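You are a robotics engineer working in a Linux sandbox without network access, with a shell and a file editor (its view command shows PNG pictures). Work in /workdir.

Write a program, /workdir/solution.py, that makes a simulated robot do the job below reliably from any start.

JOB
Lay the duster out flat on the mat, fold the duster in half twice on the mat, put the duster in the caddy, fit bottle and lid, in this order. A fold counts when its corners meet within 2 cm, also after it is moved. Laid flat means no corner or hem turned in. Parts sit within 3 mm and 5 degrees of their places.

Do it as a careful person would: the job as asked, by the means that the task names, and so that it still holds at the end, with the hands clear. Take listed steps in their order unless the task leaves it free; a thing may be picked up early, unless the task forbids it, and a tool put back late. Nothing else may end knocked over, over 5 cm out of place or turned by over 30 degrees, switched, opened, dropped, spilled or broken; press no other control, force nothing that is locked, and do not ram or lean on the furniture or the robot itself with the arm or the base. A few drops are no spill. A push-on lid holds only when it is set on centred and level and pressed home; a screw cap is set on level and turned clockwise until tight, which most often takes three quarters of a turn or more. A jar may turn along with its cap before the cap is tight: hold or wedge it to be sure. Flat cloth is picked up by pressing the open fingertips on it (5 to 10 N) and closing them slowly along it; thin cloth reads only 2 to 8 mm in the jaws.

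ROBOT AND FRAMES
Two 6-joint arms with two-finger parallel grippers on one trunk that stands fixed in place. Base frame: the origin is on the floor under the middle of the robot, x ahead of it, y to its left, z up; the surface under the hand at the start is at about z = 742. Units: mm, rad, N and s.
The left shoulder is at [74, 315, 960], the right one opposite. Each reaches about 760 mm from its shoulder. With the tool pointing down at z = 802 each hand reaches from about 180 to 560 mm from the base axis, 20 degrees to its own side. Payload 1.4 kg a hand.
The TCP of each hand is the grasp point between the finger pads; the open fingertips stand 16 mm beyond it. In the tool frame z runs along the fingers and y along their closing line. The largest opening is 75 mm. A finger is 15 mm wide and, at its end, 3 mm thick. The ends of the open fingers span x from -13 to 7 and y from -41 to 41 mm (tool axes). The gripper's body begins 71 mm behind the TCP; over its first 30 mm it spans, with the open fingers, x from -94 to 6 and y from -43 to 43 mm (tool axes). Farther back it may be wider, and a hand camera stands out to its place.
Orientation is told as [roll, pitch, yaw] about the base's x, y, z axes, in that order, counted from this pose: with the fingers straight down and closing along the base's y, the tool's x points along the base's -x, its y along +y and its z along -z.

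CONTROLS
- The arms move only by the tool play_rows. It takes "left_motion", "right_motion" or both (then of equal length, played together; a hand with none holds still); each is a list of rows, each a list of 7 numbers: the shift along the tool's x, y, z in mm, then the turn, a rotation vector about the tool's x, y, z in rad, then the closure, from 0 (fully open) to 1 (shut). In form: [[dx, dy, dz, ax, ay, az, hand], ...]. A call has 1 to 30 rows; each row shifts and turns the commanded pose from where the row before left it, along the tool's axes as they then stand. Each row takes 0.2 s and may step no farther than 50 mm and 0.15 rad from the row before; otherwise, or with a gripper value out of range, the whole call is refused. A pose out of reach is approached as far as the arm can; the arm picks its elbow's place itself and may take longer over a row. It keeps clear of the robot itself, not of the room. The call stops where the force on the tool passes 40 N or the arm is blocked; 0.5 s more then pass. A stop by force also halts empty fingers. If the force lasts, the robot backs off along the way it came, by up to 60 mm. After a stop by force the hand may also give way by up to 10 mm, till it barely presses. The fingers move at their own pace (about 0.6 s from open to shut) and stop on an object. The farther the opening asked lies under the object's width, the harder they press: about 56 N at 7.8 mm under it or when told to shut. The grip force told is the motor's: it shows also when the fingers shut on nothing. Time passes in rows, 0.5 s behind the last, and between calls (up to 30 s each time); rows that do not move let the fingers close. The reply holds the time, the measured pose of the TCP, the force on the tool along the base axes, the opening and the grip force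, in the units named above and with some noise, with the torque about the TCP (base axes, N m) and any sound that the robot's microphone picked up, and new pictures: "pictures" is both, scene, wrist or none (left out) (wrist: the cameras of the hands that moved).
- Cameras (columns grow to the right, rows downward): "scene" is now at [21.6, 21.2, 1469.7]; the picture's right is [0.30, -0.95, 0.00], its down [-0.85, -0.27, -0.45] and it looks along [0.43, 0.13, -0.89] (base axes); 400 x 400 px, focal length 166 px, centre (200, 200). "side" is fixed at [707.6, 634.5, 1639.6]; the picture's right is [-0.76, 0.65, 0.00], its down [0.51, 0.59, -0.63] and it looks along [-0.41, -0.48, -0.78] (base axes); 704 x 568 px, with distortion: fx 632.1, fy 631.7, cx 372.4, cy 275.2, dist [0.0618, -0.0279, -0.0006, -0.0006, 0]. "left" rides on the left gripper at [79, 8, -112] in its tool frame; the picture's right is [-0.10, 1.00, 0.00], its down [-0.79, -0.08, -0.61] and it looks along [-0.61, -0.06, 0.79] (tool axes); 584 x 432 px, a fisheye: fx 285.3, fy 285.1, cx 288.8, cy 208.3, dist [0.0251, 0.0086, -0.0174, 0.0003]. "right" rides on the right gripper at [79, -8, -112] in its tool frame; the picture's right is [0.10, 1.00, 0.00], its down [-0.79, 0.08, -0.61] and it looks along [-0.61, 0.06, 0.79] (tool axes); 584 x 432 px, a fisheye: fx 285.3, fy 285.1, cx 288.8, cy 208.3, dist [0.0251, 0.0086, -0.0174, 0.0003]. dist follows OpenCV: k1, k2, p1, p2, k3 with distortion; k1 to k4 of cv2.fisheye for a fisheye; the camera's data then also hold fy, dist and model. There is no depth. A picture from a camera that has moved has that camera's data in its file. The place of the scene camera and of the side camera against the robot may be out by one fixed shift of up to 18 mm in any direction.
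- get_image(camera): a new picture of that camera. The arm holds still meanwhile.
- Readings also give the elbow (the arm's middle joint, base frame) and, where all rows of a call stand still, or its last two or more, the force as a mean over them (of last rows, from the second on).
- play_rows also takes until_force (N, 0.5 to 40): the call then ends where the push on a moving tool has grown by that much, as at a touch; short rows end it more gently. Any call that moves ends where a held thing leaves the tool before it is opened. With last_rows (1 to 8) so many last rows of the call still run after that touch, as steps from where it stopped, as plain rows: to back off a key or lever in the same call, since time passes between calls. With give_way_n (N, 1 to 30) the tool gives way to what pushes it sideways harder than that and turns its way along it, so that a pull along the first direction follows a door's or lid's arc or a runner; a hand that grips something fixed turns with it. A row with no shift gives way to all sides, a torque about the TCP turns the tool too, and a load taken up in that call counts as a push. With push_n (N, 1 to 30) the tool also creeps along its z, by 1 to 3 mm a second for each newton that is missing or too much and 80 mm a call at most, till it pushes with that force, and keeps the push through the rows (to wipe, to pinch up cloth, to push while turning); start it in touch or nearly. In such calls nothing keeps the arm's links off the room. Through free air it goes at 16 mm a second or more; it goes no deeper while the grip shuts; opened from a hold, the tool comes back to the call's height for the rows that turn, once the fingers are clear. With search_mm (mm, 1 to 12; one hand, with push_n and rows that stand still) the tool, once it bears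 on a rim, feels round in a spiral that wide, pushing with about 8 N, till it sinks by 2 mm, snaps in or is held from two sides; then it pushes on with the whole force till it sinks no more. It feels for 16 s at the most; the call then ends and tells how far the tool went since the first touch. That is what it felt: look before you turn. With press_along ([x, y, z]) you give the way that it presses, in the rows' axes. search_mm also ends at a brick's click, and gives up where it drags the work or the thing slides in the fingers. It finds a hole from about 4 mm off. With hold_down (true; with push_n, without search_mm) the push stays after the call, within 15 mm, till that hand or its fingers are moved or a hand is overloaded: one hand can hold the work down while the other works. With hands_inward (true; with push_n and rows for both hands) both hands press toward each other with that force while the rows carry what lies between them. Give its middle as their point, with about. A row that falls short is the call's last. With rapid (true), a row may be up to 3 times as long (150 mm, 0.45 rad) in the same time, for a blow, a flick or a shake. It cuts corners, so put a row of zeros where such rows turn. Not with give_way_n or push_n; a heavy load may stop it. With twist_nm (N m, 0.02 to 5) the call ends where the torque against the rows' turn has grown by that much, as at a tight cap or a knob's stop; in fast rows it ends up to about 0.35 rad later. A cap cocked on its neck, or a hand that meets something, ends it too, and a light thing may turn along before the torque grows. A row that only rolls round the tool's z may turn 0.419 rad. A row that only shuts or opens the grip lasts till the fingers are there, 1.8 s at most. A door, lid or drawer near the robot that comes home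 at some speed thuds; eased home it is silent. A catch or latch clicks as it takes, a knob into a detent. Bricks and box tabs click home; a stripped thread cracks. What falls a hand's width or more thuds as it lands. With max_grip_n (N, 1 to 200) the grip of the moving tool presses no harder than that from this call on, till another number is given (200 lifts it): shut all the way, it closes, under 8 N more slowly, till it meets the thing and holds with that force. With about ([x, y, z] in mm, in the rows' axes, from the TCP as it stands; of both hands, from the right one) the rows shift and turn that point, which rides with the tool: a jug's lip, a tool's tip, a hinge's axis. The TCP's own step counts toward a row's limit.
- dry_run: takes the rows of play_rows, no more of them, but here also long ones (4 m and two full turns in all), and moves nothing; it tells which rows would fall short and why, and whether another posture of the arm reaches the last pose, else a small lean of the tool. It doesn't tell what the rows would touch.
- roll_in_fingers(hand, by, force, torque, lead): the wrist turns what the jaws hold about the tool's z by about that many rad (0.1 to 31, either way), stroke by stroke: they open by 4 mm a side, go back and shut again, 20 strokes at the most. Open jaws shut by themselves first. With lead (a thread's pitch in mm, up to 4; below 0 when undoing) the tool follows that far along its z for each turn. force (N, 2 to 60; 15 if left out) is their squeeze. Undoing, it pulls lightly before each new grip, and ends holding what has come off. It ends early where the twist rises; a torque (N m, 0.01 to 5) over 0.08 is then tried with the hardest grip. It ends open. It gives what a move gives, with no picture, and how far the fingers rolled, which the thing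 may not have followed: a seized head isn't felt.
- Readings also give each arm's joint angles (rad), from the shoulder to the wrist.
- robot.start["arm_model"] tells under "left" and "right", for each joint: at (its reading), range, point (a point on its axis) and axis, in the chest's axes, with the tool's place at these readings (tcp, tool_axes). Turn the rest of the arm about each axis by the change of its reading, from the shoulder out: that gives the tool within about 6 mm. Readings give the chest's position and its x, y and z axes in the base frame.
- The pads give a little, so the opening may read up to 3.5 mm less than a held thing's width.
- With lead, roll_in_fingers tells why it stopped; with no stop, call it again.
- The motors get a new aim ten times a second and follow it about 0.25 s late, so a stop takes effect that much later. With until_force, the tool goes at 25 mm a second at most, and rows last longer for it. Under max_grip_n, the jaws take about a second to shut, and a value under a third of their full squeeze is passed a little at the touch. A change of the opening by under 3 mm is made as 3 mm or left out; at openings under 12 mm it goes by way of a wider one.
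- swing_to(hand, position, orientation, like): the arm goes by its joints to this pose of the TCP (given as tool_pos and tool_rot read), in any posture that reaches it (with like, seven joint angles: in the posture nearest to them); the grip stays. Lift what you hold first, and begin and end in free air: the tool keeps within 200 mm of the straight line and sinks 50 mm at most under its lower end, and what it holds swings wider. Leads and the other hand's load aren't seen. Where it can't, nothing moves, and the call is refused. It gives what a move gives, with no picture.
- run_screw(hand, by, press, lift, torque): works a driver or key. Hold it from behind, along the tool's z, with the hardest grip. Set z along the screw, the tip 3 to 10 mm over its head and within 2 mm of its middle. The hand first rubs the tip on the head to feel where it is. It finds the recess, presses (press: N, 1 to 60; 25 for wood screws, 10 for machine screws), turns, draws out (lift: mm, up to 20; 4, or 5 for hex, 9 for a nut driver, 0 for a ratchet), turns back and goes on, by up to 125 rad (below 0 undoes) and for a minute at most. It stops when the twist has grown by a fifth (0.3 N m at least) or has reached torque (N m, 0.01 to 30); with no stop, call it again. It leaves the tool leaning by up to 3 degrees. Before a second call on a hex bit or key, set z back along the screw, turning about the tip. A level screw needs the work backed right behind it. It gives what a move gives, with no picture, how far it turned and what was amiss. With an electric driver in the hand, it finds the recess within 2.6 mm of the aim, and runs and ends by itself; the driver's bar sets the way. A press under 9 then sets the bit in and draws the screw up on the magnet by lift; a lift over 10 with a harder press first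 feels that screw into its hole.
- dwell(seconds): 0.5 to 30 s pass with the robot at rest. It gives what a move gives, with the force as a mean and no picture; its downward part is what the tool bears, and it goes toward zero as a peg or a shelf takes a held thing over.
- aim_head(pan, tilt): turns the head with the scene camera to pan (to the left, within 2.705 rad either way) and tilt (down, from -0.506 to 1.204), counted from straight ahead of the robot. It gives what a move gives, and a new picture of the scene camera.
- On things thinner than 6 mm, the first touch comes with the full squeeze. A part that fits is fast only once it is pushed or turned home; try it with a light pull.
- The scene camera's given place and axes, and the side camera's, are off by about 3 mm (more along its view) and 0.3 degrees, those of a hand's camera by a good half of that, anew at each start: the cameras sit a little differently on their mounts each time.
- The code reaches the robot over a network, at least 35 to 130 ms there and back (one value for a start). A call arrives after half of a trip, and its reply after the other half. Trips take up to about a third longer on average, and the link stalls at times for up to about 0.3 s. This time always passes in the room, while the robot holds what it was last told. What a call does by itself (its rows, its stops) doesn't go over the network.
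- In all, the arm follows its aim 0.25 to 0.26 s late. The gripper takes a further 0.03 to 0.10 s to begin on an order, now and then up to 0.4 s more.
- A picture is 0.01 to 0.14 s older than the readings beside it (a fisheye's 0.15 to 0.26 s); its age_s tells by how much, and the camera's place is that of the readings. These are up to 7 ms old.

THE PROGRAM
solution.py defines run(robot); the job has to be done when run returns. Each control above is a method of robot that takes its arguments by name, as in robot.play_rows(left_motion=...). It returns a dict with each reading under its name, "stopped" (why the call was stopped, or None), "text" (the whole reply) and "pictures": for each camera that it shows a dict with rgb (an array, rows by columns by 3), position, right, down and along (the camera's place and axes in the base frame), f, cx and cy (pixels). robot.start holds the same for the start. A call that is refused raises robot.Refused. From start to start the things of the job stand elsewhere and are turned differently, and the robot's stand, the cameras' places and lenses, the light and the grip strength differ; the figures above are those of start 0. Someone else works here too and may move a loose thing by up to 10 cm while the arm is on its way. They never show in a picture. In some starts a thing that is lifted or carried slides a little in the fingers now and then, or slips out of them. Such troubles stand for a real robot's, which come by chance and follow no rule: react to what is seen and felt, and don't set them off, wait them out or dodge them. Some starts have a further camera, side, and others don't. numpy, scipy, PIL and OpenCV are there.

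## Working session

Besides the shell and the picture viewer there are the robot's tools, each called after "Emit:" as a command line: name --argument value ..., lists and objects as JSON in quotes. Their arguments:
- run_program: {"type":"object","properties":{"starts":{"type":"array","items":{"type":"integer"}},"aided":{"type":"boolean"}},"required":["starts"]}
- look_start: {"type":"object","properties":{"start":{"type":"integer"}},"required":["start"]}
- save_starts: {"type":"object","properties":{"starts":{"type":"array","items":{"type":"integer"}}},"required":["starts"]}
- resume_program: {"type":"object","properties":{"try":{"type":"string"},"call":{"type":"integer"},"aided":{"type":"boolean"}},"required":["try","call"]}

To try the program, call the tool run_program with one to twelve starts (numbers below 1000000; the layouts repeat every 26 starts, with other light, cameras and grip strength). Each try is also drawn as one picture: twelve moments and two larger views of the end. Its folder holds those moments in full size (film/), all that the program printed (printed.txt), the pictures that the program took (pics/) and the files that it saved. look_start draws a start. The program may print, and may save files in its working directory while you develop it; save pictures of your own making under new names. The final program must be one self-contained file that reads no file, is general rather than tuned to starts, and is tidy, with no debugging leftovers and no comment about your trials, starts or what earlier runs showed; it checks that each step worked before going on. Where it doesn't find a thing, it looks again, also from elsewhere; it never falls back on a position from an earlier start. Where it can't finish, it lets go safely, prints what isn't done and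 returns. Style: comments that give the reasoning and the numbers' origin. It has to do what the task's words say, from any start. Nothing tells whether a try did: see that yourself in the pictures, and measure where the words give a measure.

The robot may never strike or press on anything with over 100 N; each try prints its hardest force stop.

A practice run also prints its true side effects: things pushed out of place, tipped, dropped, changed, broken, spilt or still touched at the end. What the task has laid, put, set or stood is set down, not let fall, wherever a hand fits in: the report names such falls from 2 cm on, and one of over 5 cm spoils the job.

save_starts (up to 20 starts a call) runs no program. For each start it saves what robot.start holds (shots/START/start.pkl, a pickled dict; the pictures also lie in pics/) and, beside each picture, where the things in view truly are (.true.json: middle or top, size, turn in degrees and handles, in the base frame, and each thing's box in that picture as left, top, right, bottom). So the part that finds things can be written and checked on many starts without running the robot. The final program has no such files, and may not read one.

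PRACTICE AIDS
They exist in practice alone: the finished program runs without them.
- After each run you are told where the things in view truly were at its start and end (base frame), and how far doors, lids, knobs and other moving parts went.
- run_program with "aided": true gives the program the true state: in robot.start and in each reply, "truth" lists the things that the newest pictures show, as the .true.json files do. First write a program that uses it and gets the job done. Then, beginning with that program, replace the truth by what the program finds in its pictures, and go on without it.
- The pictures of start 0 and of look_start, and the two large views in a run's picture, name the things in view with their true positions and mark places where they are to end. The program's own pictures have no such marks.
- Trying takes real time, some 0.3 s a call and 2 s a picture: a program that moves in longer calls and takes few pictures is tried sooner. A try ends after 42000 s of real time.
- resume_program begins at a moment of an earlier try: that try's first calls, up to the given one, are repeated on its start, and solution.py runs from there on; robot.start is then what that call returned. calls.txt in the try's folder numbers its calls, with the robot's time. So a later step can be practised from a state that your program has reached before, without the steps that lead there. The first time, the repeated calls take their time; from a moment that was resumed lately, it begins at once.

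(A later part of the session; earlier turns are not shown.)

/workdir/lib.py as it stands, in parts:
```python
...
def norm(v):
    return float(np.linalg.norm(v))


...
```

Emit:
run_program --starts '[50,51,52,53,54,55,56,57,58,59,60,61]' --aided true

```text
start 50: the program ran to its end; ended at 762 s after 403 calls; force stops 0; side effects: none; picture: runs/015_start50/film.png
truly, at the start (base frame, mm): duster middle [447.0, 56.0, 769.0], its own corners [[445.0, 64.0, 746.0], [468.0, -24.0, 743.0], [445.0, 114.0, 778.0], [463.0, 168.0, 743.0]], 19% lying open; mat top [480.0, 50.0, 742.0], turned -90.0 degrees; caddy top [440.0, -295.0, 744.0], turned -90.0 degrees; polish bottle middle [493.0, 309.0, 792.0], turned 132.0 degrees; caddy lid middle [482.0, 474.0, 760.0], turned 161.0 degrees; caddy middle [464.0, -295.0, 767.0], turned -90.0 degrees
truly, at the end (base frame, mm): duster middle [475.0, -278.0, 759.0], its own corners [[507.0, -373.0, 750.0], [501.0, -361.0, 781.0], [501.0, -352.0, 776.0], [494.0, -338.0, 757.0]], 19% lying open; mat top [480.0, 50.0, 742.0], turned -90.0 degrees; caddy top [440.0, -295.0, 744.0], turned -90.0 degrees; polish bottle middle [399.0, 1.0, 794.0], turned 38.0 degrees; caddy lid middle [482.0, 474.0, 760.0], turned 161.0 degrees; caddy middle [464.0, -295.0, 767.0], turned -90.0 degrees

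start 51: the program ran to its end; ended at 764 s after 383 calls; force stops 0; side effects: none; picture: runs/015_start51/film.png
truly, at the start (base frame, mm): duster middle [354.0, 34.0, 765.0], its own corners [[357.0, 35.0, 744.0], [401.0, -26.0, 743.0], [374.0, 81.0, 770.0], [386.0, 148.0, 744.0]], 22% lying open; mat top [380.0, 0.0, 742.0], turned -90.0 degrees; caddy top [340.0, -345.0, 744.0], turned -90.0 degrees; polish bottle middle [563.0, 372.0, 792.0], turned 135.0 degrees; caddy lid middle [355.0, 411.0, 760.0], turned -108.0 degrees; caddy middle [364.0, -345.0, 767.0], turned -90.0 degrees
truly, at the end (base frame, mm): duster middle [411.0, 7.0, 747.0], its own corners [[255.0, 12.0, 743.0], [276.0, -7.0, 752.0], [515.0, -114.0, 743.0], [516.0, -109.0, 743.0]], 47% lying open; mat top [380.0, 0.0, 742.0], turned -90.0 degrees; caddy top [340.0, -345.0, 744.0], turned -90.0 degrees; polish bottle middle [563.0, 372.0, 792.0], turned 135.0 degrees; caddy lid middle [355.0, 411.0, 760.0], turned -108.0 degrees; caddy middle [364.0, -345.0, 767.0], turned -90.0 degrees

start 52: the program ran to its end; ended at 765 s after 360 calls; force stops 0; side effects: none; picture: runs/015_start52/film.png
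truly, at the start (base frame, mm): duster middle [467.0, 121.0, 766.0], its own corners [[461.0, 108.0, 743.0], [478.0, 26.0, 743.0], [466.0, 182.0, 780.0], [530.0, 202.0, 743.0]], 20% lying open; mat top [380.0, 100.0, 742.0], turned -90.0 degrees; caddy top [340.0, -245.0, 744.0], turned -90.0 degrees; polish bottle middle [534.0, 366.0, 792.0], turned 109.0 degrees; caddy lid middle [282.0, 457.0, 760.0], turned -96.0 degrees; caddy middle [364.0, -245.0, 767.0], turned -90.0 degrees
truly, at the end (base frame, mm): duster middle [432.0, 15.0, 744.0], its own corners [[298.0, 99.0, 743.0], [568.0, 53.0, 758.0], [584.0, 61.0, 747.0], [291.0, 98.0, 743.0]], 50% lying open; mat top [380.0, 100.0, 742.0], turned -90.0 degrees; caddy top [338.0, -251.0, 744.0], turned -89.0 degrees; polish bottle middle [534.0, 366.0, 792.0], turned 109.0 degrees; caddy lid middle [282.0, 457.0, 760.0], turned -96.0 degrees; caddy middle [363.0, -250.0, 767.0], turned -89.0 degrees; leaflet middle [715.0, 216.0, 873.0], turned -81.0 degrees

start 53: the program ran to its end; ended at 760 s after 369 calls; force stops 0; side effects: none; picture: runs/015_start53/film.png
truly, at the start (base frame, mm): duster middle [525.0, 111.0, 762.0], its own corners [[526.0, 112.0, 743.0], [572.0, 33.0, 743.0], [507.0, 166.0, 758.0], [540.0, 235.0, 744.0]], 23% lying open; mat top [480.0, 100.0, 742.0], turned -90.0 degrees; caddy top [440.0, -245.0, 744.0], turned -90.0 degrees; polish bottle middle [554.0, 347.0, 792.0], turned 99.0 degrees; caddy lid middle [420.0, 531.0, 760.0], turned -156.0 degrees; caddy middle [464.0, -245.0, 767.0], turned -90.0 degrees
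truly, at the end (base frame, mm): duster middle [411.0, 65.0, 745.0], its own corners [[535.0, -94.0, 743.0], [281.0, -74.0, 743.0], [278.0, 221.0, 743.0], [569.0, 195.0, 743.0]], 94% lying open; mat top [480.0, 100.0, 742.0], turned -90.0 degrees; caddy top [440.0, -245.0, 744.0], turned -90.0 degrees; polish bottle middle [554.0, 347.0, 792.0], turned 99.0 degrees; caddy lid middle [420.0, 531.0, 760.0], turned -156.0 degrees; caddy middle [464.0, -245.0, 767.0], turned -90.0 degrees

start 54: the program ran to its end; ended at 763 s after 384 calls; force stops 0; side effects: none; picture: runs/015_start54/film.png
truly, at the start (base frame, mm): duster middle [542.0, 91.0, 765.0], its own corners [[535.0, 91.0, 743.0], [545.0, -10.0, 750.0], [521.0, 119.0, 774.0], [565.0, 200.0, 744.0]], 22% lying open; mat top [480.0, 100.0, 742.0], turned -90.0 degrees; caddy top [440.0, -245.0, 744.0], turned -90.0 degrees; polish bottle middle [553.0, 457.0, 792.0], turned -142.0 degrees; caddy lid middle [397.0, 516.0, 760.0], turned -178.0 degrees; caddy middle [464.0, -245.0, 767.0], turned -90.0 degrees
truly, at the end (base frame, mm): duster middle [452.0, 77.0, 746.0], its own corners [[362.0, -63.0, 743.0], [347.0, -36.0, 747.0], [611.0, 95.0, 750.0], [614.0, 92.0, 751.0]], 50% lying open; mat top [480.0, 100.0, 742.0], turned -90.0 degrees; caddy top [440.0, -245.0, 744.0], turned -90.0 degrees; polish bottle middle [553.0, 457.0, 792.0], turned -142.0 degrees; caddy lid middle [397.0, 516.0, 760.0], turned -178.0 degrees; caddy middle [464.0, -245.0, 767.0], turned -90.0 degrees; leaflet middle [835.0, 178.0, 873.0], turned -87.0 degrees

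start 55: the program ran to its end; ended at 761 s after 377 calls; force stops 0; side effects: none; picture: runs/015_start55/film.png
truly, at the start (base frame, mm): duster middle [386.0, -31.0, 763.0], its own corners [[382.0, -41.0, 743.0], [383.0, -110.0, 750.0], [350.0, 10.0, 779.0], [417.0, 42.0, 743.0]], 21% lying open; mat top [380.0, -50.0, 742.0], turned -90.0 degrees; caddy top [340.0, -395.0, 744.0], turned -90.0 degrees; polish bottle middle [560.0, 243.0, 792.0], turned -115.0 degrees; caddy lid middle [325.0, 324.0, 760.0], turned -91.0 degrees; caddy middle [364.0, -395.0, 767.0], turned -90.0 degrees
truly, at the end (base frame, mm): duster middle [411.0, 7.0, 746.0], its own corners [[277.0, -8.0, 745.0], [257.0, 12.0, 743.0], [524.0, -107.0, 743.0], [517.0, -113.0, 743.0]], 49% lying open; mat top [380.0, -50.0, 742.0], turned -90.0 degrees; caddy top [340.0, -395.0, 744.0], turned -90.0 degrees; polish bottle middle [560.0, 243.0, 792.0], turned -115.0 degrees; caddy lid middle [325.0, 324.0, 760.0], turned -91.0 degrees; caddy middle [364.0, -395.0, 767.0], turned -90.0 degrees

start 56: the program ran to its end; ended at 762 s after 354 calls; force stops 0; side effects: none; picture: runs/015_start56/film.png
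truly, at the start (base frame, mm): duster middle [530.0, -29.0, 764.0], its own corners [[512.0, -37.0, 746.0], [493.0, -127.0, 743.0], [572.0, 23.0, 767.0], [587.0, 59.0, 743.0]], 25% lying open; mat top [430.0, 0.0, 742.0], turned -90.0 degrees; caddy top [390.0, -345.0, 744.0], turned -90.0 degrees; polish bottle middle [546.0, 307.0, 792.0], turned -159.0 degrees; caddy lid middle [359.0, 375.0, 760.0], turned -109.0 degrees; caddy middle [414.0, -345.0, 767.0], turned -90.0 degrees
truly, at the end (base frame, mm): duster middle [451.0, 53.0, 746.0], its own corners [[324.0, -64.0, 743.0], [334.0, -35.0, 745.0], [610.0, 66.0, 745.0], [590.0, 19.0, 754.0]], 55% lying open; mat top [430.0, 0.0, 742.0], turned -90.0 degrees; caddy top [390.0, -345.0, 744.0], turned -90.0 degrees; polish bottle middle [546.0, 307.0, 792.0], turned -159.0 degrees; caddy lid middle [359.0, 375.0, 760.0], turned -109.0 degrees; leaflet middle [813.0, -62.0, 873.0], turned -92.0 degrees; caddy middle [414.0, -345.0, 767.0], turned -90.0 degrees
while backing off: right hand out of reach, approached as far as the arm can
while backing off: right hand out of reach, approached as far as the arm can
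while backing off: left hand out of reach, approached as far as the arm can
while backing off: left hand out of reach, approached as far as the arm can

start 57: the program ran to its end; ended at 761 s after 327 calls; force stops 0; side effects: none; picture: runs/015_start57/film.png
truly, at the start (base frame, mm): duster middle [405.0, 96.0, 761.0], its own corners [[407.0, 100.0, 743.0], [412.0, 8.0, 743.0], [405.0, 139.0, 763.0], [465.0, 178.0, 744.0]], 21% lying open; mat top [380.0, 150.0, 742.0], turned -90.0 degrees; caddy top [340.0, -195.0, 744.0], turned -90.0 degrees; polish bottle middle [290.0, 602.0, 792.0], turned 86.0 degrees; caddy lid middle [307.0, 418.0, 761.0], turned 178.0 degrees; caddy middle [364.0, -195.0, 767.0], turned -90.0 degrees
truly, at the end (base frame, mm): duster middle [414.0, 78.0, 745.0], its own corners [[247.0, 69.0, 745.0], [521.0, -43.0, 747.0], [535.0, -28.0, 743.0], [255.0, 68.0, 743.0]], 52% lying open; mat top [380.0, 150.0, 742.0], turned -90.0 degrees; caddy top [340.0, -195.0, 744.0], turned -90.0 degrees; polish bottle middle [290.0, 602.0, 792.0], turned 86.0 degrees; caddy lid middle [307.0, 418.0, 761.0], turned 178.0 degrees; caddy middle [364.0, -195.0, 767.0], turned -90.0 degrees; leaflet middle [721.0, 262.0, 873.0], turned -80.0 degrees
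while backing off: left hand out of reach, approached as far as the arm can

start 58: the program ran to its end; ended at 761 s after 348 calls; force stops 0; side effects: lc duster is still touched; picture: runs/015_start58/film.png
truly, at the start (base frame, mm): duster middle [467.0, 32.0, 763.0], its own corners [[451.0, 24.0, 746.0], [493.0, -43.0, 761.0], [436.0, 91.0, 767.0], [462.0, 144.0, 744.0]], 20% lying open; mat top [480.0, 50.0, 742.0], turned -90.0 degrees; caddy top [440.0, -295.0, 744.0], turned -90.0 degrees; polish bottle middle [507.0, 321.0, 792.0], turned 44.0 degrees; caddy lid middle [517.0, 499.0, 760.0], turned 166.0 degrees; caddy middle [464.0, -295.0, 767.0], turned -90.0 degrees
truly, at the end (base frame, mm): duster middle [374.0, 142.0, 763.0], its own corners [[353.0, 243.0, 743.0], [371.0, 6.0, 758.0], [427.0, 67.0, 743.0], [361.0, 168.0, 743.0]], 23% lying open; mat top [480.0, 50.0, 742.0], turned -90.0 degrees; caddy top [440.0, -295.0, 744.0], turned -90.0 degrees; polish bottle middle [507.0, 321.0, 792.0], turned 44.0 degrees; caddy lid middle [517.0, 499.0, 760.0], turned 166.0 degrees; caddy middle [464.0, -295.0, 767.0], turned -90.0 degrees; leaflet middle [837.0, -70.0, 873.0], turned -81.0 degrees
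while backing off: right hand out of reach, approached as far as the arm can
while backing off: right hand out of reach, approached as far as the arm can
while backing off: left hand out of reach, approached as far as the arm can
while backing off: stopped in row 1 (left hand): the arm was blocked (arm near the other arm); the commanded pose is now the measured one

start 59: the program ran to its end; ended at 764 s after 336 calls; force stops 0; side effects: none; picture: runs/015_start59/film.png
truly, at the start (base frame, mm): duster middle [399.0, 76.0, 761.0], its own corners [[392.0, 62.0, 743.0], [414.0, -21.0, 746.0], [360.0, 146.0, 772.0], [415.0, 189.0, 743.0]], 25% lying open; mat top [380.0, 100.0, 742.0], turned -90.0 degrees; caddy top [340.0, -245.0, 744.0], turned -90.0 degrees; polish bottle middle [583.0, 398.0, 792.0], turned 11.0 degrees; caddy lid middle [336.0, 450.0, 760.0], turned 46.0 degrees; caddy middle [364.0, -245.0, 767.0], turned -90.0 degrees
truly, at the end (base frame, mm): duster middle [424.0, 17.0, 746.0], its own corners [[290.0, 97.0, 766.0], [291.0, 70.0, 767.0], [572.0, 40.0, 755.0], [576.0, 67.0, 750.0]], 50% lying open; mat top [380.0, 100.0, 742.0], turned -90.0 degrees; caddy top [340.0, -245.0, 744.0], turned -90.0 degrees; polish bottle middle [583.0, 398.0, 792.0], turned 11.0 degrees; caddy lid middle [336.0, 450.0, 760.0], turned 46.0 degrees; caddy middle [364.0, -245.0, 767.0], turned -90.0 degrees

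start 60: the program ran to its end; ended at 763 s after 371 calls; force stops 0; side effects: lc duster is still touched; picture: runs/015_start60/film.png
truly, at the start (base frame, mm): duster middle [508.0, 117.0, 766.0], its own corners [[512.0, 105.0, 743.0], [532.0, 33.0, 746.0], [475.0, 153.0, 775.0], [523.0, 207.0, 744.0]], 20% lying open; mat top [430.0, 50.0, 742.0], turned -90.0 degrees; caddy top [390.0, -295.0, 744.0], turned -90.0 degrees; polish bottle middle [706.0, 302.0, 792.0], turned 102.0 degrees; caddy lid middle [423.0, 431.0, 760.0], turned 166.0 degrees; caddy middle [414.0, -295.0, 767.0], turned -90.0 degrees
truly, at the end (base frame, mm): duster middle [459.0, -1.0, 1075.0], its own corners [[404.0, -17.0, 1089.0], [488.0, -14.0, 945.0], [428.0, -1.0, 1143.0], [487.0, -56.0, 991.0]], 11% lying open; mat top [430.0, 50.0, 742.0], turned -90.0 degrees; caddy top [390.0, -295.0, 744.0], turned -90.0 degrees; polish bottle middle [706.0, 302.0, 792.0], turned 102.0 degrees; caddy lid middle [423.0, 431.0, 760.0], turned 166.0 degrees; caddy middle [414.0, -295.0, 767.0], turned -90.0 degrees

start 61: the program ran to its end; ended at 761 s after 375 calls; force stops 1, the hardest at 40 N; side effects: lc duster is still touched; picture: runs/015_start61/film.png
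truly, at the start (base frame, mm): duster middle [598.0, 169.0, 762.0], its own corners [[583.0, 161.0, 743.0], [610.0, 75.0, 747.0], [609.0, 235.0, 768.0], [617.0, 263.0, 743.0]], 24% lying open; mat top [530.0, 150.0, 742.0], turned -90.0 degrees; caddy top [490.0, -195.0, 744.0], turned -90.0 degrees; polish bottle middle [708.0, 423.0, 792.0], turned 168.0 degrees; caddy lid middle [445.0, 467.0, 761.0], turned -143.0 degrees; caddy middle [514.0, -195.0, 767.0], turned -90.0 degrees
truly, at the end (base frame, mm): duster middle [298.0, 148.0, 1002.0], its own corners [[272.0, 196.0, 939.0], [302.0, 19.0, 1041.0], [292.0, 114.0, 860.0], [277.0, 196.0, 916.0]], 14% lying open; mat top [530.0, 150.0, 742.0], turned -90.0 degrees; caddy top [487.0, -208.0, 744.0], turned -85.0 degrees; polish bottle middle [708.0, 423.0, 792.0], turned 168.0 degrees; caddy lid middle [445.0, 467.0, 761.0], turned -143.0 degrees; caddy middle [512.0, -206.0, 767.0], turned -85.0 degrees
```

```bash
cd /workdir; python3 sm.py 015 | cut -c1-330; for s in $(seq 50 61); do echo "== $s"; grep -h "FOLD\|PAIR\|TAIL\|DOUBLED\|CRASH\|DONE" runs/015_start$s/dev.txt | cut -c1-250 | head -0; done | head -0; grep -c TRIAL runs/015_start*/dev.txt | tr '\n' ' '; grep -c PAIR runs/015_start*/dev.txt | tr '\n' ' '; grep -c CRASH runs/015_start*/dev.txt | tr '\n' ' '
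```

```text
50 .19 dL+dL-.90 i.94 i.97 xL+.93 i1.00 F[144x295]3/5@312 F[125x291]18/22@391 F[155x298]36/59@427 F[152x294]35/67@458 .54 L-.64 L+.89 i.96 xxi.99 F[134x297]8/13@632 F[151x148]33@676 CF[127x136]38@732 DONE duster 37.99@732
51 .22 dL+.66 L-.89 i.91 i!.96 xi.99 F[144x297]5/5@276 F[142x278]5/30@304 !F[142x278]5/30@314
52 .20 dL+.48 L-.74 i.81 i!.84 i.92 i.95 L-.91 i.92 i.97 F[140x289]12/16@408 F[136x293]17/22@437 F[129x291]11/12@479 F[167x145]66@526 .29 dL+.49 L-.82 i.90 i.98
53 .23 dL+.41 L-.79 i.81 xi.94 xL+.90 i.99 i.99 F[144x298]5/12@354 F[156x157]76@409 .28 dL+.40 dL+.61 L-.85 L+.89 i.89 i.89 xL-.87
54 .22 dL-.64 L+.87 i.94 i.94 i.95 i.98 F[144x299]15/35@291 F[141x294]4/31@325 F[141x294]4/31@332 !F[140x294]4/31@349
55 .21 dL-.43 L+.65 L+.67 L-.87 i.93 i!.99 F[138x300]5/8@356 F[142x289]9/28@383 !F[141x289]9/28@392
56 .25 dL+.42 dL+.55 dL+.67 L+.64 L+.78 i.85 xi.88 i.90 L-.90 i.90 i!!!!!.92 i.93 L+.92 i.97 F[134x301]18/31@670 F[157x302]31/52@708 F[157x302]31/52@718 !F[156x303]31/52@736
57 .21 dL+.35 dL+.53 L+.64 L-.90 i.93 i!!.94 i1.00 F[145x297]8/21@414 !F[140x297]8/21@427
58 .20 dL-.63 dL+.41 dL-.37 L+.34 dL+.34 dL-.64 L+.76 i.89 i.89 xL-.89 i.96 !!!!!.50
59 .25 dL+.45 L-.77 i.80 i.78 !.78 L+.88 i.93 xi.99 F[142x293]27/28@351 !F[140x291]27/28@362
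60 .20 dL+.42 dL+.56 L-.86 i.92 i.99 F[144x296]6/21@335 F[144x295]19/25@372 F[152x295]19/25@380 !F[144x294]19/25@398 F[164x296]34/59@434 F[157x167]75@479 .31 d.31 dL+.42 dL+.47
61 .24 dL+.55 L-.83 i!.88 i.99 xL-.91 i.94 i.98 F[147x299]6/8@353 F[116x230]79/98@396 .29 dL+.50 L+.63 L-.88 i.98 F[145x294]8/17@650 F[153x156]82@693 .28
runs/015_start50/dev.txt:6 runs/015_start51/dev.txt:0 runs/015_start52/dev.txt:1 runs/015_start53/dev.txt:0 runs/015_start54/dev.txt:0 runs/015_start55/dev.txt:0 runs/015_start56/dev.txt:0 runs/015_start57/dev.txt:0 runs/015_start58/dev.txt:0 runs/015_start59/dev.txt:0 runs/015_start60/dev.txt:0 runs/015_start61/dev.txt:0 runs/015_start50/dev.txt:2 runs/015_start51/dev.txt:1 runs/015_start52/dev.txt:1 runs/015_start53/dev.txt:1 runs/015_start54/dev.txt:0 runs/015_start55/dev.txt:1 runs/015_start56/dev.txt:0 runs/015_start57/dev.txt:0 runs/015_start58/dev.txt:0 runs/015_start59/dev.txt:0 runs/015_start60/dev.txt:1 runs/015_start61/dev.txt:2 runs/015_start50/dev.txt:0 runs/015_start51/dev.txt:0 runs/015_start52/dev.txt:0 runs/015_start53/dev.txt:0 runs/015_start54/dev.txt:0 runs/015_start55/dev.txt:0 runs/015_start56/dev.txt:0 runs/015_start57/dev.txt:0 runs/015_start58/dev.txt:0 runs/015_start59/dev.txt:0 runs/015_start60/dev.txt:0 runs/015_start61/dev.txt:0 
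```

```bash
cd /workdir && cat > tr.py <<'E'
import re,sys,glob,json,numpy as np
for f in sorted(glob.glob('runs/%s_start*/dev.txt'%sys.argv[1])):
    s=f.split('start')[1].split('/')[0]
    for l in open(f):
        m=re.match(r'\[(\d+) (\d+)s\] TRIAL (\d) (\{.*\}) pitch (\S+) ids (\[.*?\]) (\w+) w (\S+) before (\[\[.*?\]\]) held (\[\[.*?\]\])(?: after (\[\[.*\]\]))?',l)
        if not m: continue
        V=json.loads(m[4]); b,h=np.array(eval(m[9])),np.array(eval(m[10])); a=np.array(eval(m[11])) if m[11] else None
        g=lambda c:round(max(np.linalg.norm(x-y) for x in c for y in c))
        print(s,m[1],m[3],V['kind'],'d%d i%d s%.1f k%d dr%d F%d p%d'%(V['depth'],V['inset'],V['step'],V['keep'],V['drawn'],V['force'],V['press']),'pt',m[5],m[6].replace(' ',''),m[7],'w',m[8],'gap',g(b),g(h),g(a) if a is not None else '', 'b',str(b.tolist()).replace(' ',''),'hz',h[:,2].tolist(),'a',str(a.tolist()).replace(' ','') if a is not None else '')
E
python3 tr.py 015
```

```text
50 160 2 S d28 i20 s4.8 k0 dr0 F7 p0 pt 0.5 [2,1] OK w 2.40 gap 5 21 24 b [[0,0,5],[-3,1,1]] hz [59, 44] a [[-20,-11,11],[0,-1,1]]
50 173 2 L d36 i10 s2.4 k0 dr1 F3 p1 pt 0.7 [0,3] BAD w 2.40 gap 3 57 13 b [[0,0,2],[-1,1,5]] hz [1, 52] a [[6,14,2],[-4,20,8]]
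50 185 2 D d36 i20 s2.4 k1 dr1 F3 p0 pt 0.8 [0,3] OK w 2.40 gap 13 13 13 b [[0,0,2],[-10,6,8]] hz [38, 48] a [[-9,1,19],[-18,2,28]]
50 196 2 L d62 i20 s4.8 k1 dr1 F3 p0 pt 0.7 [0,3] OK w 3.80 gap 13 22 19 b [[0,0,19],[-9,1,28]] hz [55, 66] a [[17,28,4],[4,25,17]]
50 368 4 E d36 i20 s4.8 k1 dr1 F7 p1 pt -0.0 [0,1,2,3] BAD w 3.10 gap 33 80 31 b [[-18,0,1],[-8,23,23],[-19,18,16],[0,22,3]] hz [1, 73, 62, 51] a [[-13,0,2],[-16,20,26],[-22,22,20],[-17,29,4]]
50 376 4 S d28 i20 s4.8 k1 dr0 F7 p0 pt -0.0 [0,1,2,3] OK w 3.80 gap 31 39  b [[0,0,2],[-3,20,26],[-9,22,20],[-4,29,4]] hz [56, 81, 60, 51] a 
52 198 2 D d48 i10 s2.4 k0 dr1 F3 p0 pt -0.0 [3,0] OK w 1.90 gap 12 25 22 b [[0,10,1],[-3,0,7]] hz [51, 75] a [[-4,9,10],[-12,-1,28]]
```

```bash
cd /workdir && for s in 50 52 53 60 61; do echo "== $s"; grep -h "PAIR\|TAIL\|DOUBL\|FAILED\|SHORT\|STOPPED" runs/015_start$s/dev.txt | cut -c1-260 | head -12; done
```

```text
== 50
[220 427s] DOUBLING cost 0.63 way [-85.8 -51.3] end [343.9 -69.3] length 259.33 pitches [0.2, 0.5] open right
[228 439s] STOPPED stopped in row 5 (left hand): the held thing left the tool; the commanded pose is now the measured one | 
[228 439s] SHORT [] gap 11.27 [[0.65, 0.43, 2.33, -0.131, 1.332, -0.291], [0.644, 0.798, 1.61, 0.623, 1.448, -0.652]]
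[231 442s] PAIR {"kind": "S", "depth": 28, "inset": 20, "step": 4.8, "keep": 0, "drawn": 1, "force": 7.0, "press": 0} T first 0 ids [2, 1] BAD w [8.8, 1.8] gap0 59.38 held [[-39.0, 57.0, 23.0], [4.0, 21.0, 65.0]]
[326 632s] DOUBLING cost 0.85 way [-93.4 -35.7] end [334.3 -66.3] length 259.33 pitches [0.2, 0.8] open right
[336 646s] PAIR {"kind": "S", "depth": 28, "inset": 20, "step": 4.8, "keep": 0, "drawn": 1, "force": 7.0, "press": 0} T first 0 ids [2, 1] OK w [4.5, 1.8] gap0 8.00 held [[3.0, 8.0, 50.0], [11.0, 22.0, 76.0]]
[342 657s] TAIL true-want [-21.6 -22. ] pair [[12.0, -8.0, 1.0], [-12.0, 8.0, 4.0]] seen-true [[-5.0, -6.0], [-13.0, 11.0]]
[349 668s] DOUBLED [[-6.0, -4.0, 16.0], [5.0, -8.0, 23.0], [-6.0, 14.0, 1.0], [13.0, -7.0, 3.0]] max 33.12
== 52
[94 216s] SHORT ["row 1 (row 1: the arm would meet the robot's body; short by 12.0 mm and 0.035 rad)"] gap 20.43 [[1.117, 0.822, 1.54, 0.712, 1.373, -1.178], [0.418, 1.029, 1.174, 0.939, 1.576, 1.196]]
[94 216s] FAILED left hand out of reach, approached as far as the arm can
[209 448s] STOPPED stopped in row 5 (right hand): the held thing left the tool; the commanded pose is now the measured one | 
[209 448s] SHORT [] gap 4.81 [[0.45, 1.182, 0.845, 0.863, 1.736, 0.717], [0.879, 0.822, 1.569, 0.785, 1.572, 0.651]]
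[226 479s] DOUBLING cost 0.86 way [-97.6 -21.9] end [277.8 -17.1] length 247.00 pitches [0.2, 0.8] open right
[236 496s] PAIR {"kind": "E", "depth": 48, "inset": 12, "step": 2.4, "keep": 0, "drawn": 1, "force": 6.0} T first 0 ids [0, 3] OK w [1.9, 1.4] gap0 10.72 held [[37.0, 46.0, 55.0], [40.0, 27.0, 55.0]]
[242 507s] TAIL true-want [ 5.3 -0.1] pair [[-20.0, 4.0, 1.0], [20.0, -4.0, 13.0]] seen-true [[-16.0, 11.0], [22.0, -12.0]]
[249 519s] DOUBLED [[-34.0, -17.0, 28.0], [-28.0, 0.0, 18.0], [26.0, -1.0, 1.0], [-15.0, 9.0, 14.0]] max 66.17
== 53
[166 354s] DOUBLING cost 0.82 way [-95.2 -30.7] end [324.3 -19.3] length 260.75 pitches [0.5, 0.5] open right
[173 365s] STOPPED stopped in row 5 (left hand): the held thing left the tool; the commanded pose is now the measured one | 
[173 365s] SHORT [] gap 128.44 [[0.604, 0.413, 2.346, -0.02, 1.214, -0.603], [0.423, 0.167, 1.959, 0.133, 1.249, -1.407]]
[186 381s] PAIR {"kind": "S", "depth": 24, "inset": 12, "step": 2.4, "keep": 0, "drawn": 1, "force": 6.0} T first 25 ids [2, 1] OK w [2.3, 2.2] gap0 11.83 held [[10.0, 22.0, 40.0], [6.0, 12.0, 49.0]]
[192 390s] TAIL true-want [-28.3   5.5] pair [[-26.0, 12.0, 2.0], [26.0, -12.0, 6.0]] seen-true [[-24.0, 12.0]]
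[199 401s] DOUBLED [[8.0, -24.0, 5.0], [1.0, -7.0, 1.0], [37.0, -37.0, 10.0], [-16.0, 17.0, 5.0]] max 75.76
== 60
[182 386s] FAILED the duster is no longer where it was
[209 434s] DOUBLING cost 0.65 way [-88.  -47.6] end [285.4 -70. ] length 247.00 pitches [0.2, 0.5] open right
[219 450s] PAIR {"kind": "E", "depth": 48, "inset": 12, "step": 2.4, "keep": 0, "drawn": 1, "force": 6.0} T first 0 ids [0, 3] OK w [2.4, 2.2] gap0 59.11 held [[-25.0, 58.0, 27.0], [42.0, 21.0, 36.0]]
[225 461s] TAIL true-want [  1.3 -23.7] pair [[-8.0, -16.0, 1.0], [8.0, 16.0, 1.0]] seen-true [[19.0, -14.0], [-7.0, -13.0]]
[232 472s] DOUBLED [[0.0, -57.0, 22.0], [-35.0, 3.0, 5.0], [28.0, 10.0, 1.0], [-13.0, -10.0, 1.0]] max 75.33
== 61
[91 196s] STOPPED stopped in row 10 (left hand): the force on the tool passed its limit at 40 N (the readings are from after the stop); the commanded pose is now the measured one | 
[91 196s] SHORT [] gap 131.10 [[0.134, 0.51, 2.168, 0.46, 1.574, -0.086], [0.608, 0.896, 1.44, 0.802, 1.512, 1.082]]
[91 196s] FAILED stopped in row 10 (left hand): the force on the tool passed its limit at 40 N (the readings are from after the stop); the commanded pose is now the measured one
[172 353s] DOUBLING cost 0.97 way [-94.3 -33.2] end [383.8  31.5] length 247.00 pitches [0.2, 0.65] open right
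[182 369s] PAIR {"kind": "E", "depth": 48, "inset": 12, "step": 2.4, "keep": 0, "drawn": 1, "force": 6.0} T first 0 ids [0, 1] OK w [7.8, 1.7] gap0 6.08 held [[41.0, 13.0, 32.0], [37.0, 24.0, 56.0]]
[188 378s] TAIL true-want [ 22.8 -97.4] pair [[-54.0, 100.0, 7.0], [54.0, -100.0, 1.0]] seen-true [[49.0, -95.0], [54.0, -97.0]]
[195 390s] DOUBLED [[-87.0, -11.0, 15.0], [-8.0, -12.0, 8.0], [22.0, -105.0, 1.0], [-27.0, 115.0, 2.0]] max 225.89
[319 650s] DOUBLING cost 1.03 way [-94.4 -32.9] end [383.6  31.5] length 259.33 pitches [0.2, 0.8] open right
[329 666s] PAIR {"kind": "S", "depth": 28, "inset": 10, "step": 4.8, "keep": 0, "drawn": 1, "force": 7.0, "press": 0} T first 0 ids [0, 3] OK w [3.4, 2.8] gap0 16.55 held [[5.0, 21.0, 73.0], [11.0, 31.0, 51.0]]
[335 676s] TAIL true-want [-34.4 -20.9] pair [[-41.0, -6.0, 1.0], [41.0, 6.0, 1.0]] seen-true [[-38.0, 1.0]]
[342 686s] DOUBLED [[11.0, -7.0, 11.0], [-4.0, -23.0, 15.0], [34.0, 15.0, 4.0], [-47.0, 17.0, 1.0]] max 82.06
```

```bash
cd /workdir && for s in 51 54 55 56 57 58 59; do echo "== $s"; grep -h "PAIR\|TAIL\|DOUBL\|FAILED\|STOPPED\|drape " runs/015_start$s/dev.txt | cut -c1-200 | awk '{k=$0; sub(/^\[[^]]*\] /,"",k); if(k!=p) print; p=k}' | head -9; done
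```

```text
== 51
[91 197s] FAILED the left hand cannot get there
[116 255s] drape [402.4  10. ] twist 1.19 way [40.8 91.3] run 160 width 261.19 cost 1.39
[128 276s] DOUBLING cost 0.86 way [-92.2  38.8] end [281.8  38.7] length 247.00 pitches [0.2, 0.8] open right
[138 292s] PAIR {"kind": "E", "depth": 48, "inset": 12, "step": 2.4, "keep": 0, "drawn": 1, "force": 6.0} E first 0 ids [0, 1] BAD w [8.0, 3.5] gap0 4.58 held [[3.0, 21.0, 1.0], [42.0, -12.0, 38.0]]
[145 304s] FAILED no room for redrape
== 54
[125 267s] drape [441.3  70. ] twist -1.18 way [-31.5  94.9] run 210 width 261.93 cost 1.07
[146 306s] drape [447.9  57.3] twist 0.00 way [-32.2  94.7] run 190 width 273.85 cost 1.10
[164 337s] FAILED the duster is no longer where it was
== 55
[135 291s] FAILED left hand out of reach, approached as far as the arm can
[157 336s] drape [405.6  10. ] twist 1.13 way [40.3 91.5] run 160 width 266.63 cost 1.28
[168 356s] DOUBLING cost 0.86 way [-92.4  38.2] end [281.6  38.2] length 247.00 pitches [0.35, 0.65] open right
[178 371s] PAIR {"kind": "E", "depth": 48, "inset": 12, "step": 2.4, "keep": 0, "drawn": 1, "force": 6.0} E first 0 ids [0, 1] BAD w [2.3, 3.8] gap0 4.69 held [[47.0, -8.0, 50.0], [10.0, 26.0, 1.0]]
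[185 383s] FAILED no room for redrape
== 56
[234 526s] FAILED right hand out of reach, approached as far as the arm can
[236 528s] FAILED retreat right hand out of reach, approached as far as the arm can
[240 533s] FAILED retreat left hand out of reach, approached as far as the arm can
[298 645s] drape [445.  70.] twist -1.25 way [-31.7  94.8] run 230 width 265.28 cost 1.00
[319 685s] drape [443.5  50.7] twist 0.00 way [-30.9  95.1] run 220 width 276.23 cost 0.89
[338 724s] FAILED the duster is no longer where it was
== 57
[149 335s] FAILED right hand out of reach, approached as far as the arm can
[150 337s] FAILED retreat left hand out of reach, approached as far as the arm can
[179 392s] drape [410.   78.9] twist 1.14 way [41.2 91.1] run 160 width 264.75 cost 1.58
[191 414s] FAILED no room for redrape
== 58
[299 670s] STOPPED stopped in row 5 (right hand): the held thing left the tool; the commanded pose is now the measured one | 
[301 673s] drape [455.5  69.8] twist -1.29 way [-31.2  95. ] run 240 width 264.13 cost 1.01
[310 690s] FAILED left hand out of reach, approached as far as the arm can
[312 692s] FAILED retreat right hand out of reach, approached as far as the arm can
[316 696s] FAILED retreat left hand out of reach, approached as far as the arm can
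[318 698s] STOPPED stopped in row 1 (left hand): the arm was blocked (arm near the other arm); the commanded pose is now the measured one | 
[318 698s] FAILED retreat stopped in row 1 (left hand): the arm was blocked (arm near the other arm); the commanded pose is now the measured one
== 59
[98 220s] FAILED the left hand cannot get there
[152 328s] drape [431.2  10. ] twist 1.34 way [-12.3 -99.2] run 240 width 263.26 cost 1.24
[164 351s] FAILED no room for redrape
```

```bash
cd /workdir && cat hs.py hv.py; for s in 50 51 52 53 55 60 61; do echo "== $s"; grep -h "view .* \(held\|draped\|tent\|laid\|after\|carried\|inside\)" runs/015_start$s/dev.txt | awk '{printf "%s:%s ", $4,$5}'; echo; done
```

```text
import sys,re
from ld import *
# hs.py run label s,s : crops of side views with that label round the duster
run,label=sys.argv[1:3]; ims=[];labs=[]
for s in sys.argv[3].split(','):
    for l in open(f'runs/{run}_start{s}/dev.txt'):
        m=re.search(r'view (\d+) '+label+r' ',l)
        if m:
            v=load(run,s,int(m[1])); uv=v.project(v.C); c=uv.mean(0); H=115
            im=cv2.getRectSubPix(v.rgb[:,:,::-1].copy(),(2*H,2*H),tuple(map(float,c))); im=cv2.resize(im,None,fx=1.35,fy=1.35,interpolation=cv2.INTER_CUBIC)
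            for k,p in enumerate(uv): cv2.putText(im,str(k),tuple(((p-c+H)*1.35).astype(int)),0,.4,(0,0,255),1)
            ims.append(im); labs.append(f's{s} {m[1]}')
mont(ims[:15],5,'v/a.png',1.0,labs)
import sys
from ld import *
# hv.py run half s:i ... : crops around the duster in raw views
run=sys.argv[1]; half=int(sys.argv[2]); ims=[];labs=[]
for a in sys.argv[3:]:
    s,i=a.split(':'); v=load(run,s,int(i))
    if v is None: continue
    C=np.array(v.truth['duster']['own_corners']); uv=v.project(C); c=uv.mean(0).astype(int)
    im=cv2.copyMakeBorder(v.rgb[:,:,::-1],200,200,200,200,cv2.BORDER_CONSTANT); im=im[c[1]+200-half:c[1]+200+half,c[0]+200-half:c[0]+200+half]
    k=450/(2*half); im=cv2.resize(im,(450,450),interpolation=cv2.INTER_CUBIC)
    for j,p in enumerate(uv): cv2.putText(im,str(j),tuple(int(x) for x in (p-c+half)*k),0,.5,(0,0,255),1)
    ims.append(im); labs.append(a+' '+v.label)
mont(ims,4,'v/a.png',1.0,labs)
== 50
28:draped_side 29:laid 30:laid 33:held 34:after 35:held 36:after 37:held 38:after 39:held 40:after 45:draped_side 46:laid 47:laid 52:held 71:draped_side 72:laid 73:laid 78:held 79:draped_side 82:tent_side 83:laid 84:after 88:held 89:after 90:held 91:carried_side 92:carried_side 93:inside 94:inside_side 
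== 51
26:draped_side 27:laid 28:laid 33:held 
== 52
36:draped_side 37:laid 38:laid 41:held 42:after 47:draped_side 48:laid 49:laid 54:held 55:draped_side 58:tent_side 59:laid 60:after 81:draped_side 82:laid 83:laid 
== 53
33:draped_side 34:laid 35:laid 40:held 41:draped_side 44:tent_side 45:laid 46:after 
== 55
34:draped_side 35:laid 36:laid 41:held 
== 60
30:draped_side 31:laid 32:laid 37:draped_side 38:laid 39:laid 50:draped_side 51:laid 52:laid 57:held 58:draped_side 61:tent_side 62:laid 63:after 
== 61
33:draped_side 34:laid 35:laid 40:held 41:draped_side 44:tent_side 45:laid 46:after 69:draped_side 70:laid 71:laid 76:held 77:draped_side 80:tent_side 81:laid 82:after 
```

```bash
cd /workdir && python3 hv.py 015 130 50:78 50:79 50:82 50:83 52:54 52:55 52:58 52:59 53:40 53:41 53:44 53:45
```

```text
(no output)
```

View /workdir/v/a.png

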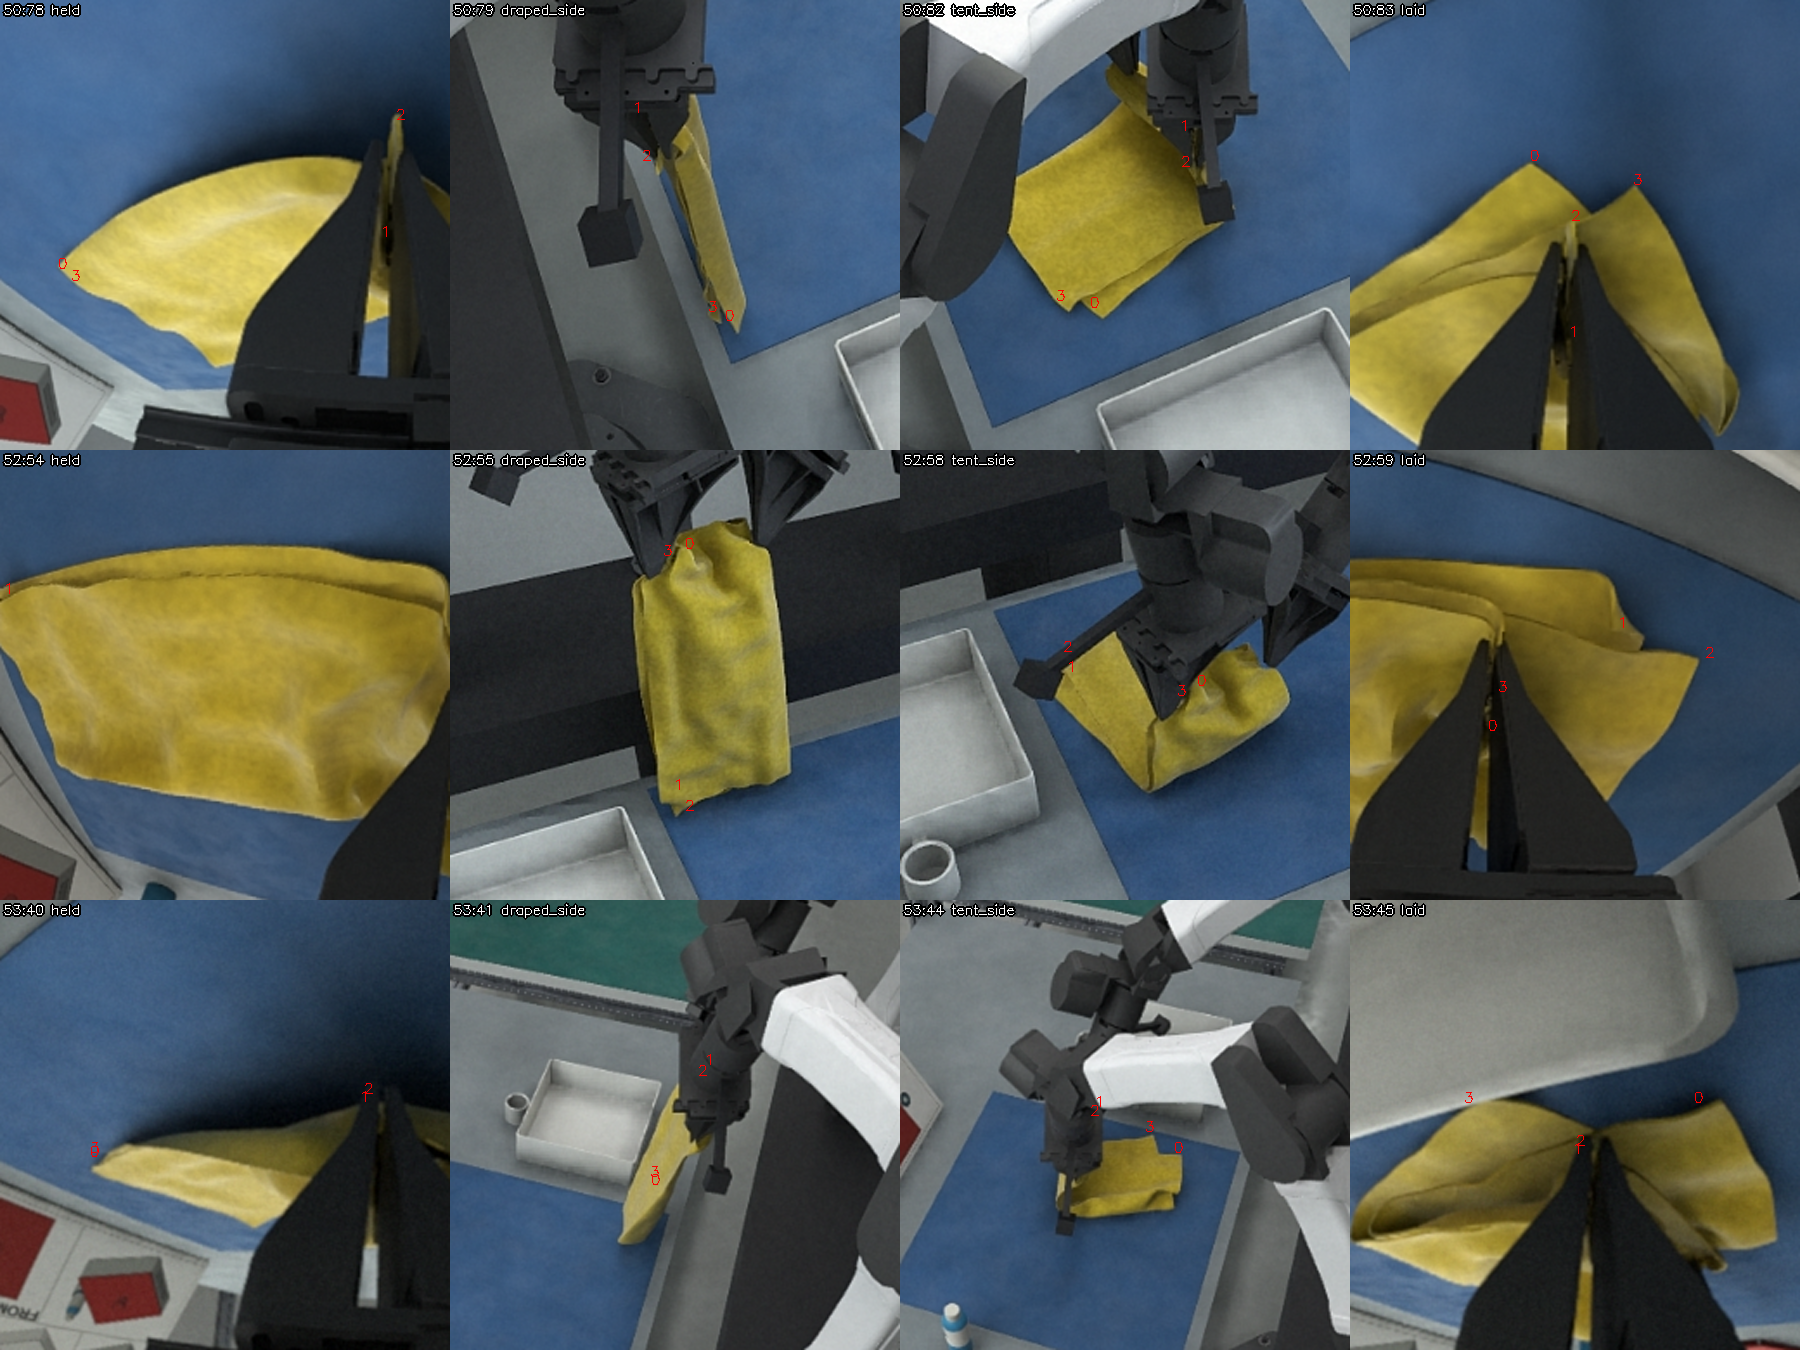

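```bash
cd /workdir && python3 hv.py 015 150 51:33 55:41 61:40 61:41 50:33 50:34 50:35 50:36 50:39 50:40 50:88 50:90; for s in 51 55 61 52; do grep -h -B8 "PAIR" runs/015_start$s/dev.txt | grep "PINCH\|lifted" | head -3 | cut -c1-250; done
```

```text
[135 288s] PINCH right Corner [242.6  -2.1 746.1] q 1.00 angle 1.56 own 1 2.74 bite 56 draw -28.00 cost 0.16 yaw 67 pitch 0.20 shift [-0.5 -0.2  0. ] err [-2.3 -4.4  2.7] F [-0.5 -1.6 10.2]
[135 288s] PINCH left Corner [296.3 130.3 748. ] q 1.00 angle 1.60 own 0 140.35 bite 56 draw 28.00 cost 0.64 yaw -112 pitch 0.80 shift [ 0.4 -0.7  0. ] err [-0.2  0.5  4.5] F [ 0.4 -1.4 10.4]
[137 292s] lifted [8.0, 3.5]
[175 367s] PINCH right Corner [245.8  -2.  745. ] q 1.00 angle 1.56 own 0 1.99 bite 56 draw -28.00 cost 0.28 yaw 67 pitch 0.35 shift [-0.4  0.1  0. ] err [-2.8 -4.6  1.8] F [ 0.1  0.4 10.1]
[175 367s] PINCH left Corner [298.6 130.5 753.7] q 0.96 angle 1.52 own 1 138.74 bite 56 draw 28.00 cost 0.52 yaw -112 pitch 0.65 shift [ 0.1 -0.8  0. ] err [-4.2  3.6 -0.7] F [-0.9  1.2  9.8]
[177 371s] lifted [2.3, 3.8]
[179 365s] PINCH right Corner [380.5 -46.  742.9] q 0.96 angle 1.73 own 0 2.83 bite 56 draw -28.00 cost 0.16 yaw 109 pitch 0.20 shift [-0.4  0.4  0. ] err [-1.9 -0.7  3.2] F [-0.1 -0.6  8.4]
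[179 365s] PINCH left Corner [335.   86.5 754.8] q 0.90 angle 1.50 own 0 141.46 bite 44 draw 22.00 cost 0.52 yaw -70 pitch 0.65 shift [ 0.4 -0.1  0. ] err [ 0.8 -1.   4.8] F [-1.   1.5 13.2]
[181 369s] lifted [7.8, 1.7]
[233 492s] PINCH right Corner [308.2 -17.1 754.7] q 0.50 angle 1.82 own 3 3.51 bite 56 draw -28.00 cost 0.16 yaw 102 pitch 0.20 shift [-0.7  0.   0. ] err [-3.6 -0.8  0.5] F [0.9 2.6 7.4]
[233 492s] PINCH left Corner [288.8 107.3 755.4] q 0.25 angle 1.65 own 0 119.58 bite 44 draw 22.00 cost 0.64 yaw -77 pitch 0.80 shift [-2.5  0.1  0. ] err [ 1.3 -0.   4. ] F [-2.2  0.2 14.1]
[235 496s] lifted [1.9, 1.4]Traceback (most recent call last):
  File "/workdir/hv.py", line 10, in <module>
    k=450/(2*half); im=cv2.resize(im,(450,450),interpolation=cv2.INTER_CUBIC)
                       ~~~~~~~~~~^^^^^^^^^^^^^^^^^^^^^^^^^^^^^^^^^^^^^^^^^^^^
cv2.error: OpenCV(4.12.0) /io/opencv/modules/imgproc/src/resize.cpp:4208: error: (-215:Assertion failed) !ssize.empty() in function 'resize'
```

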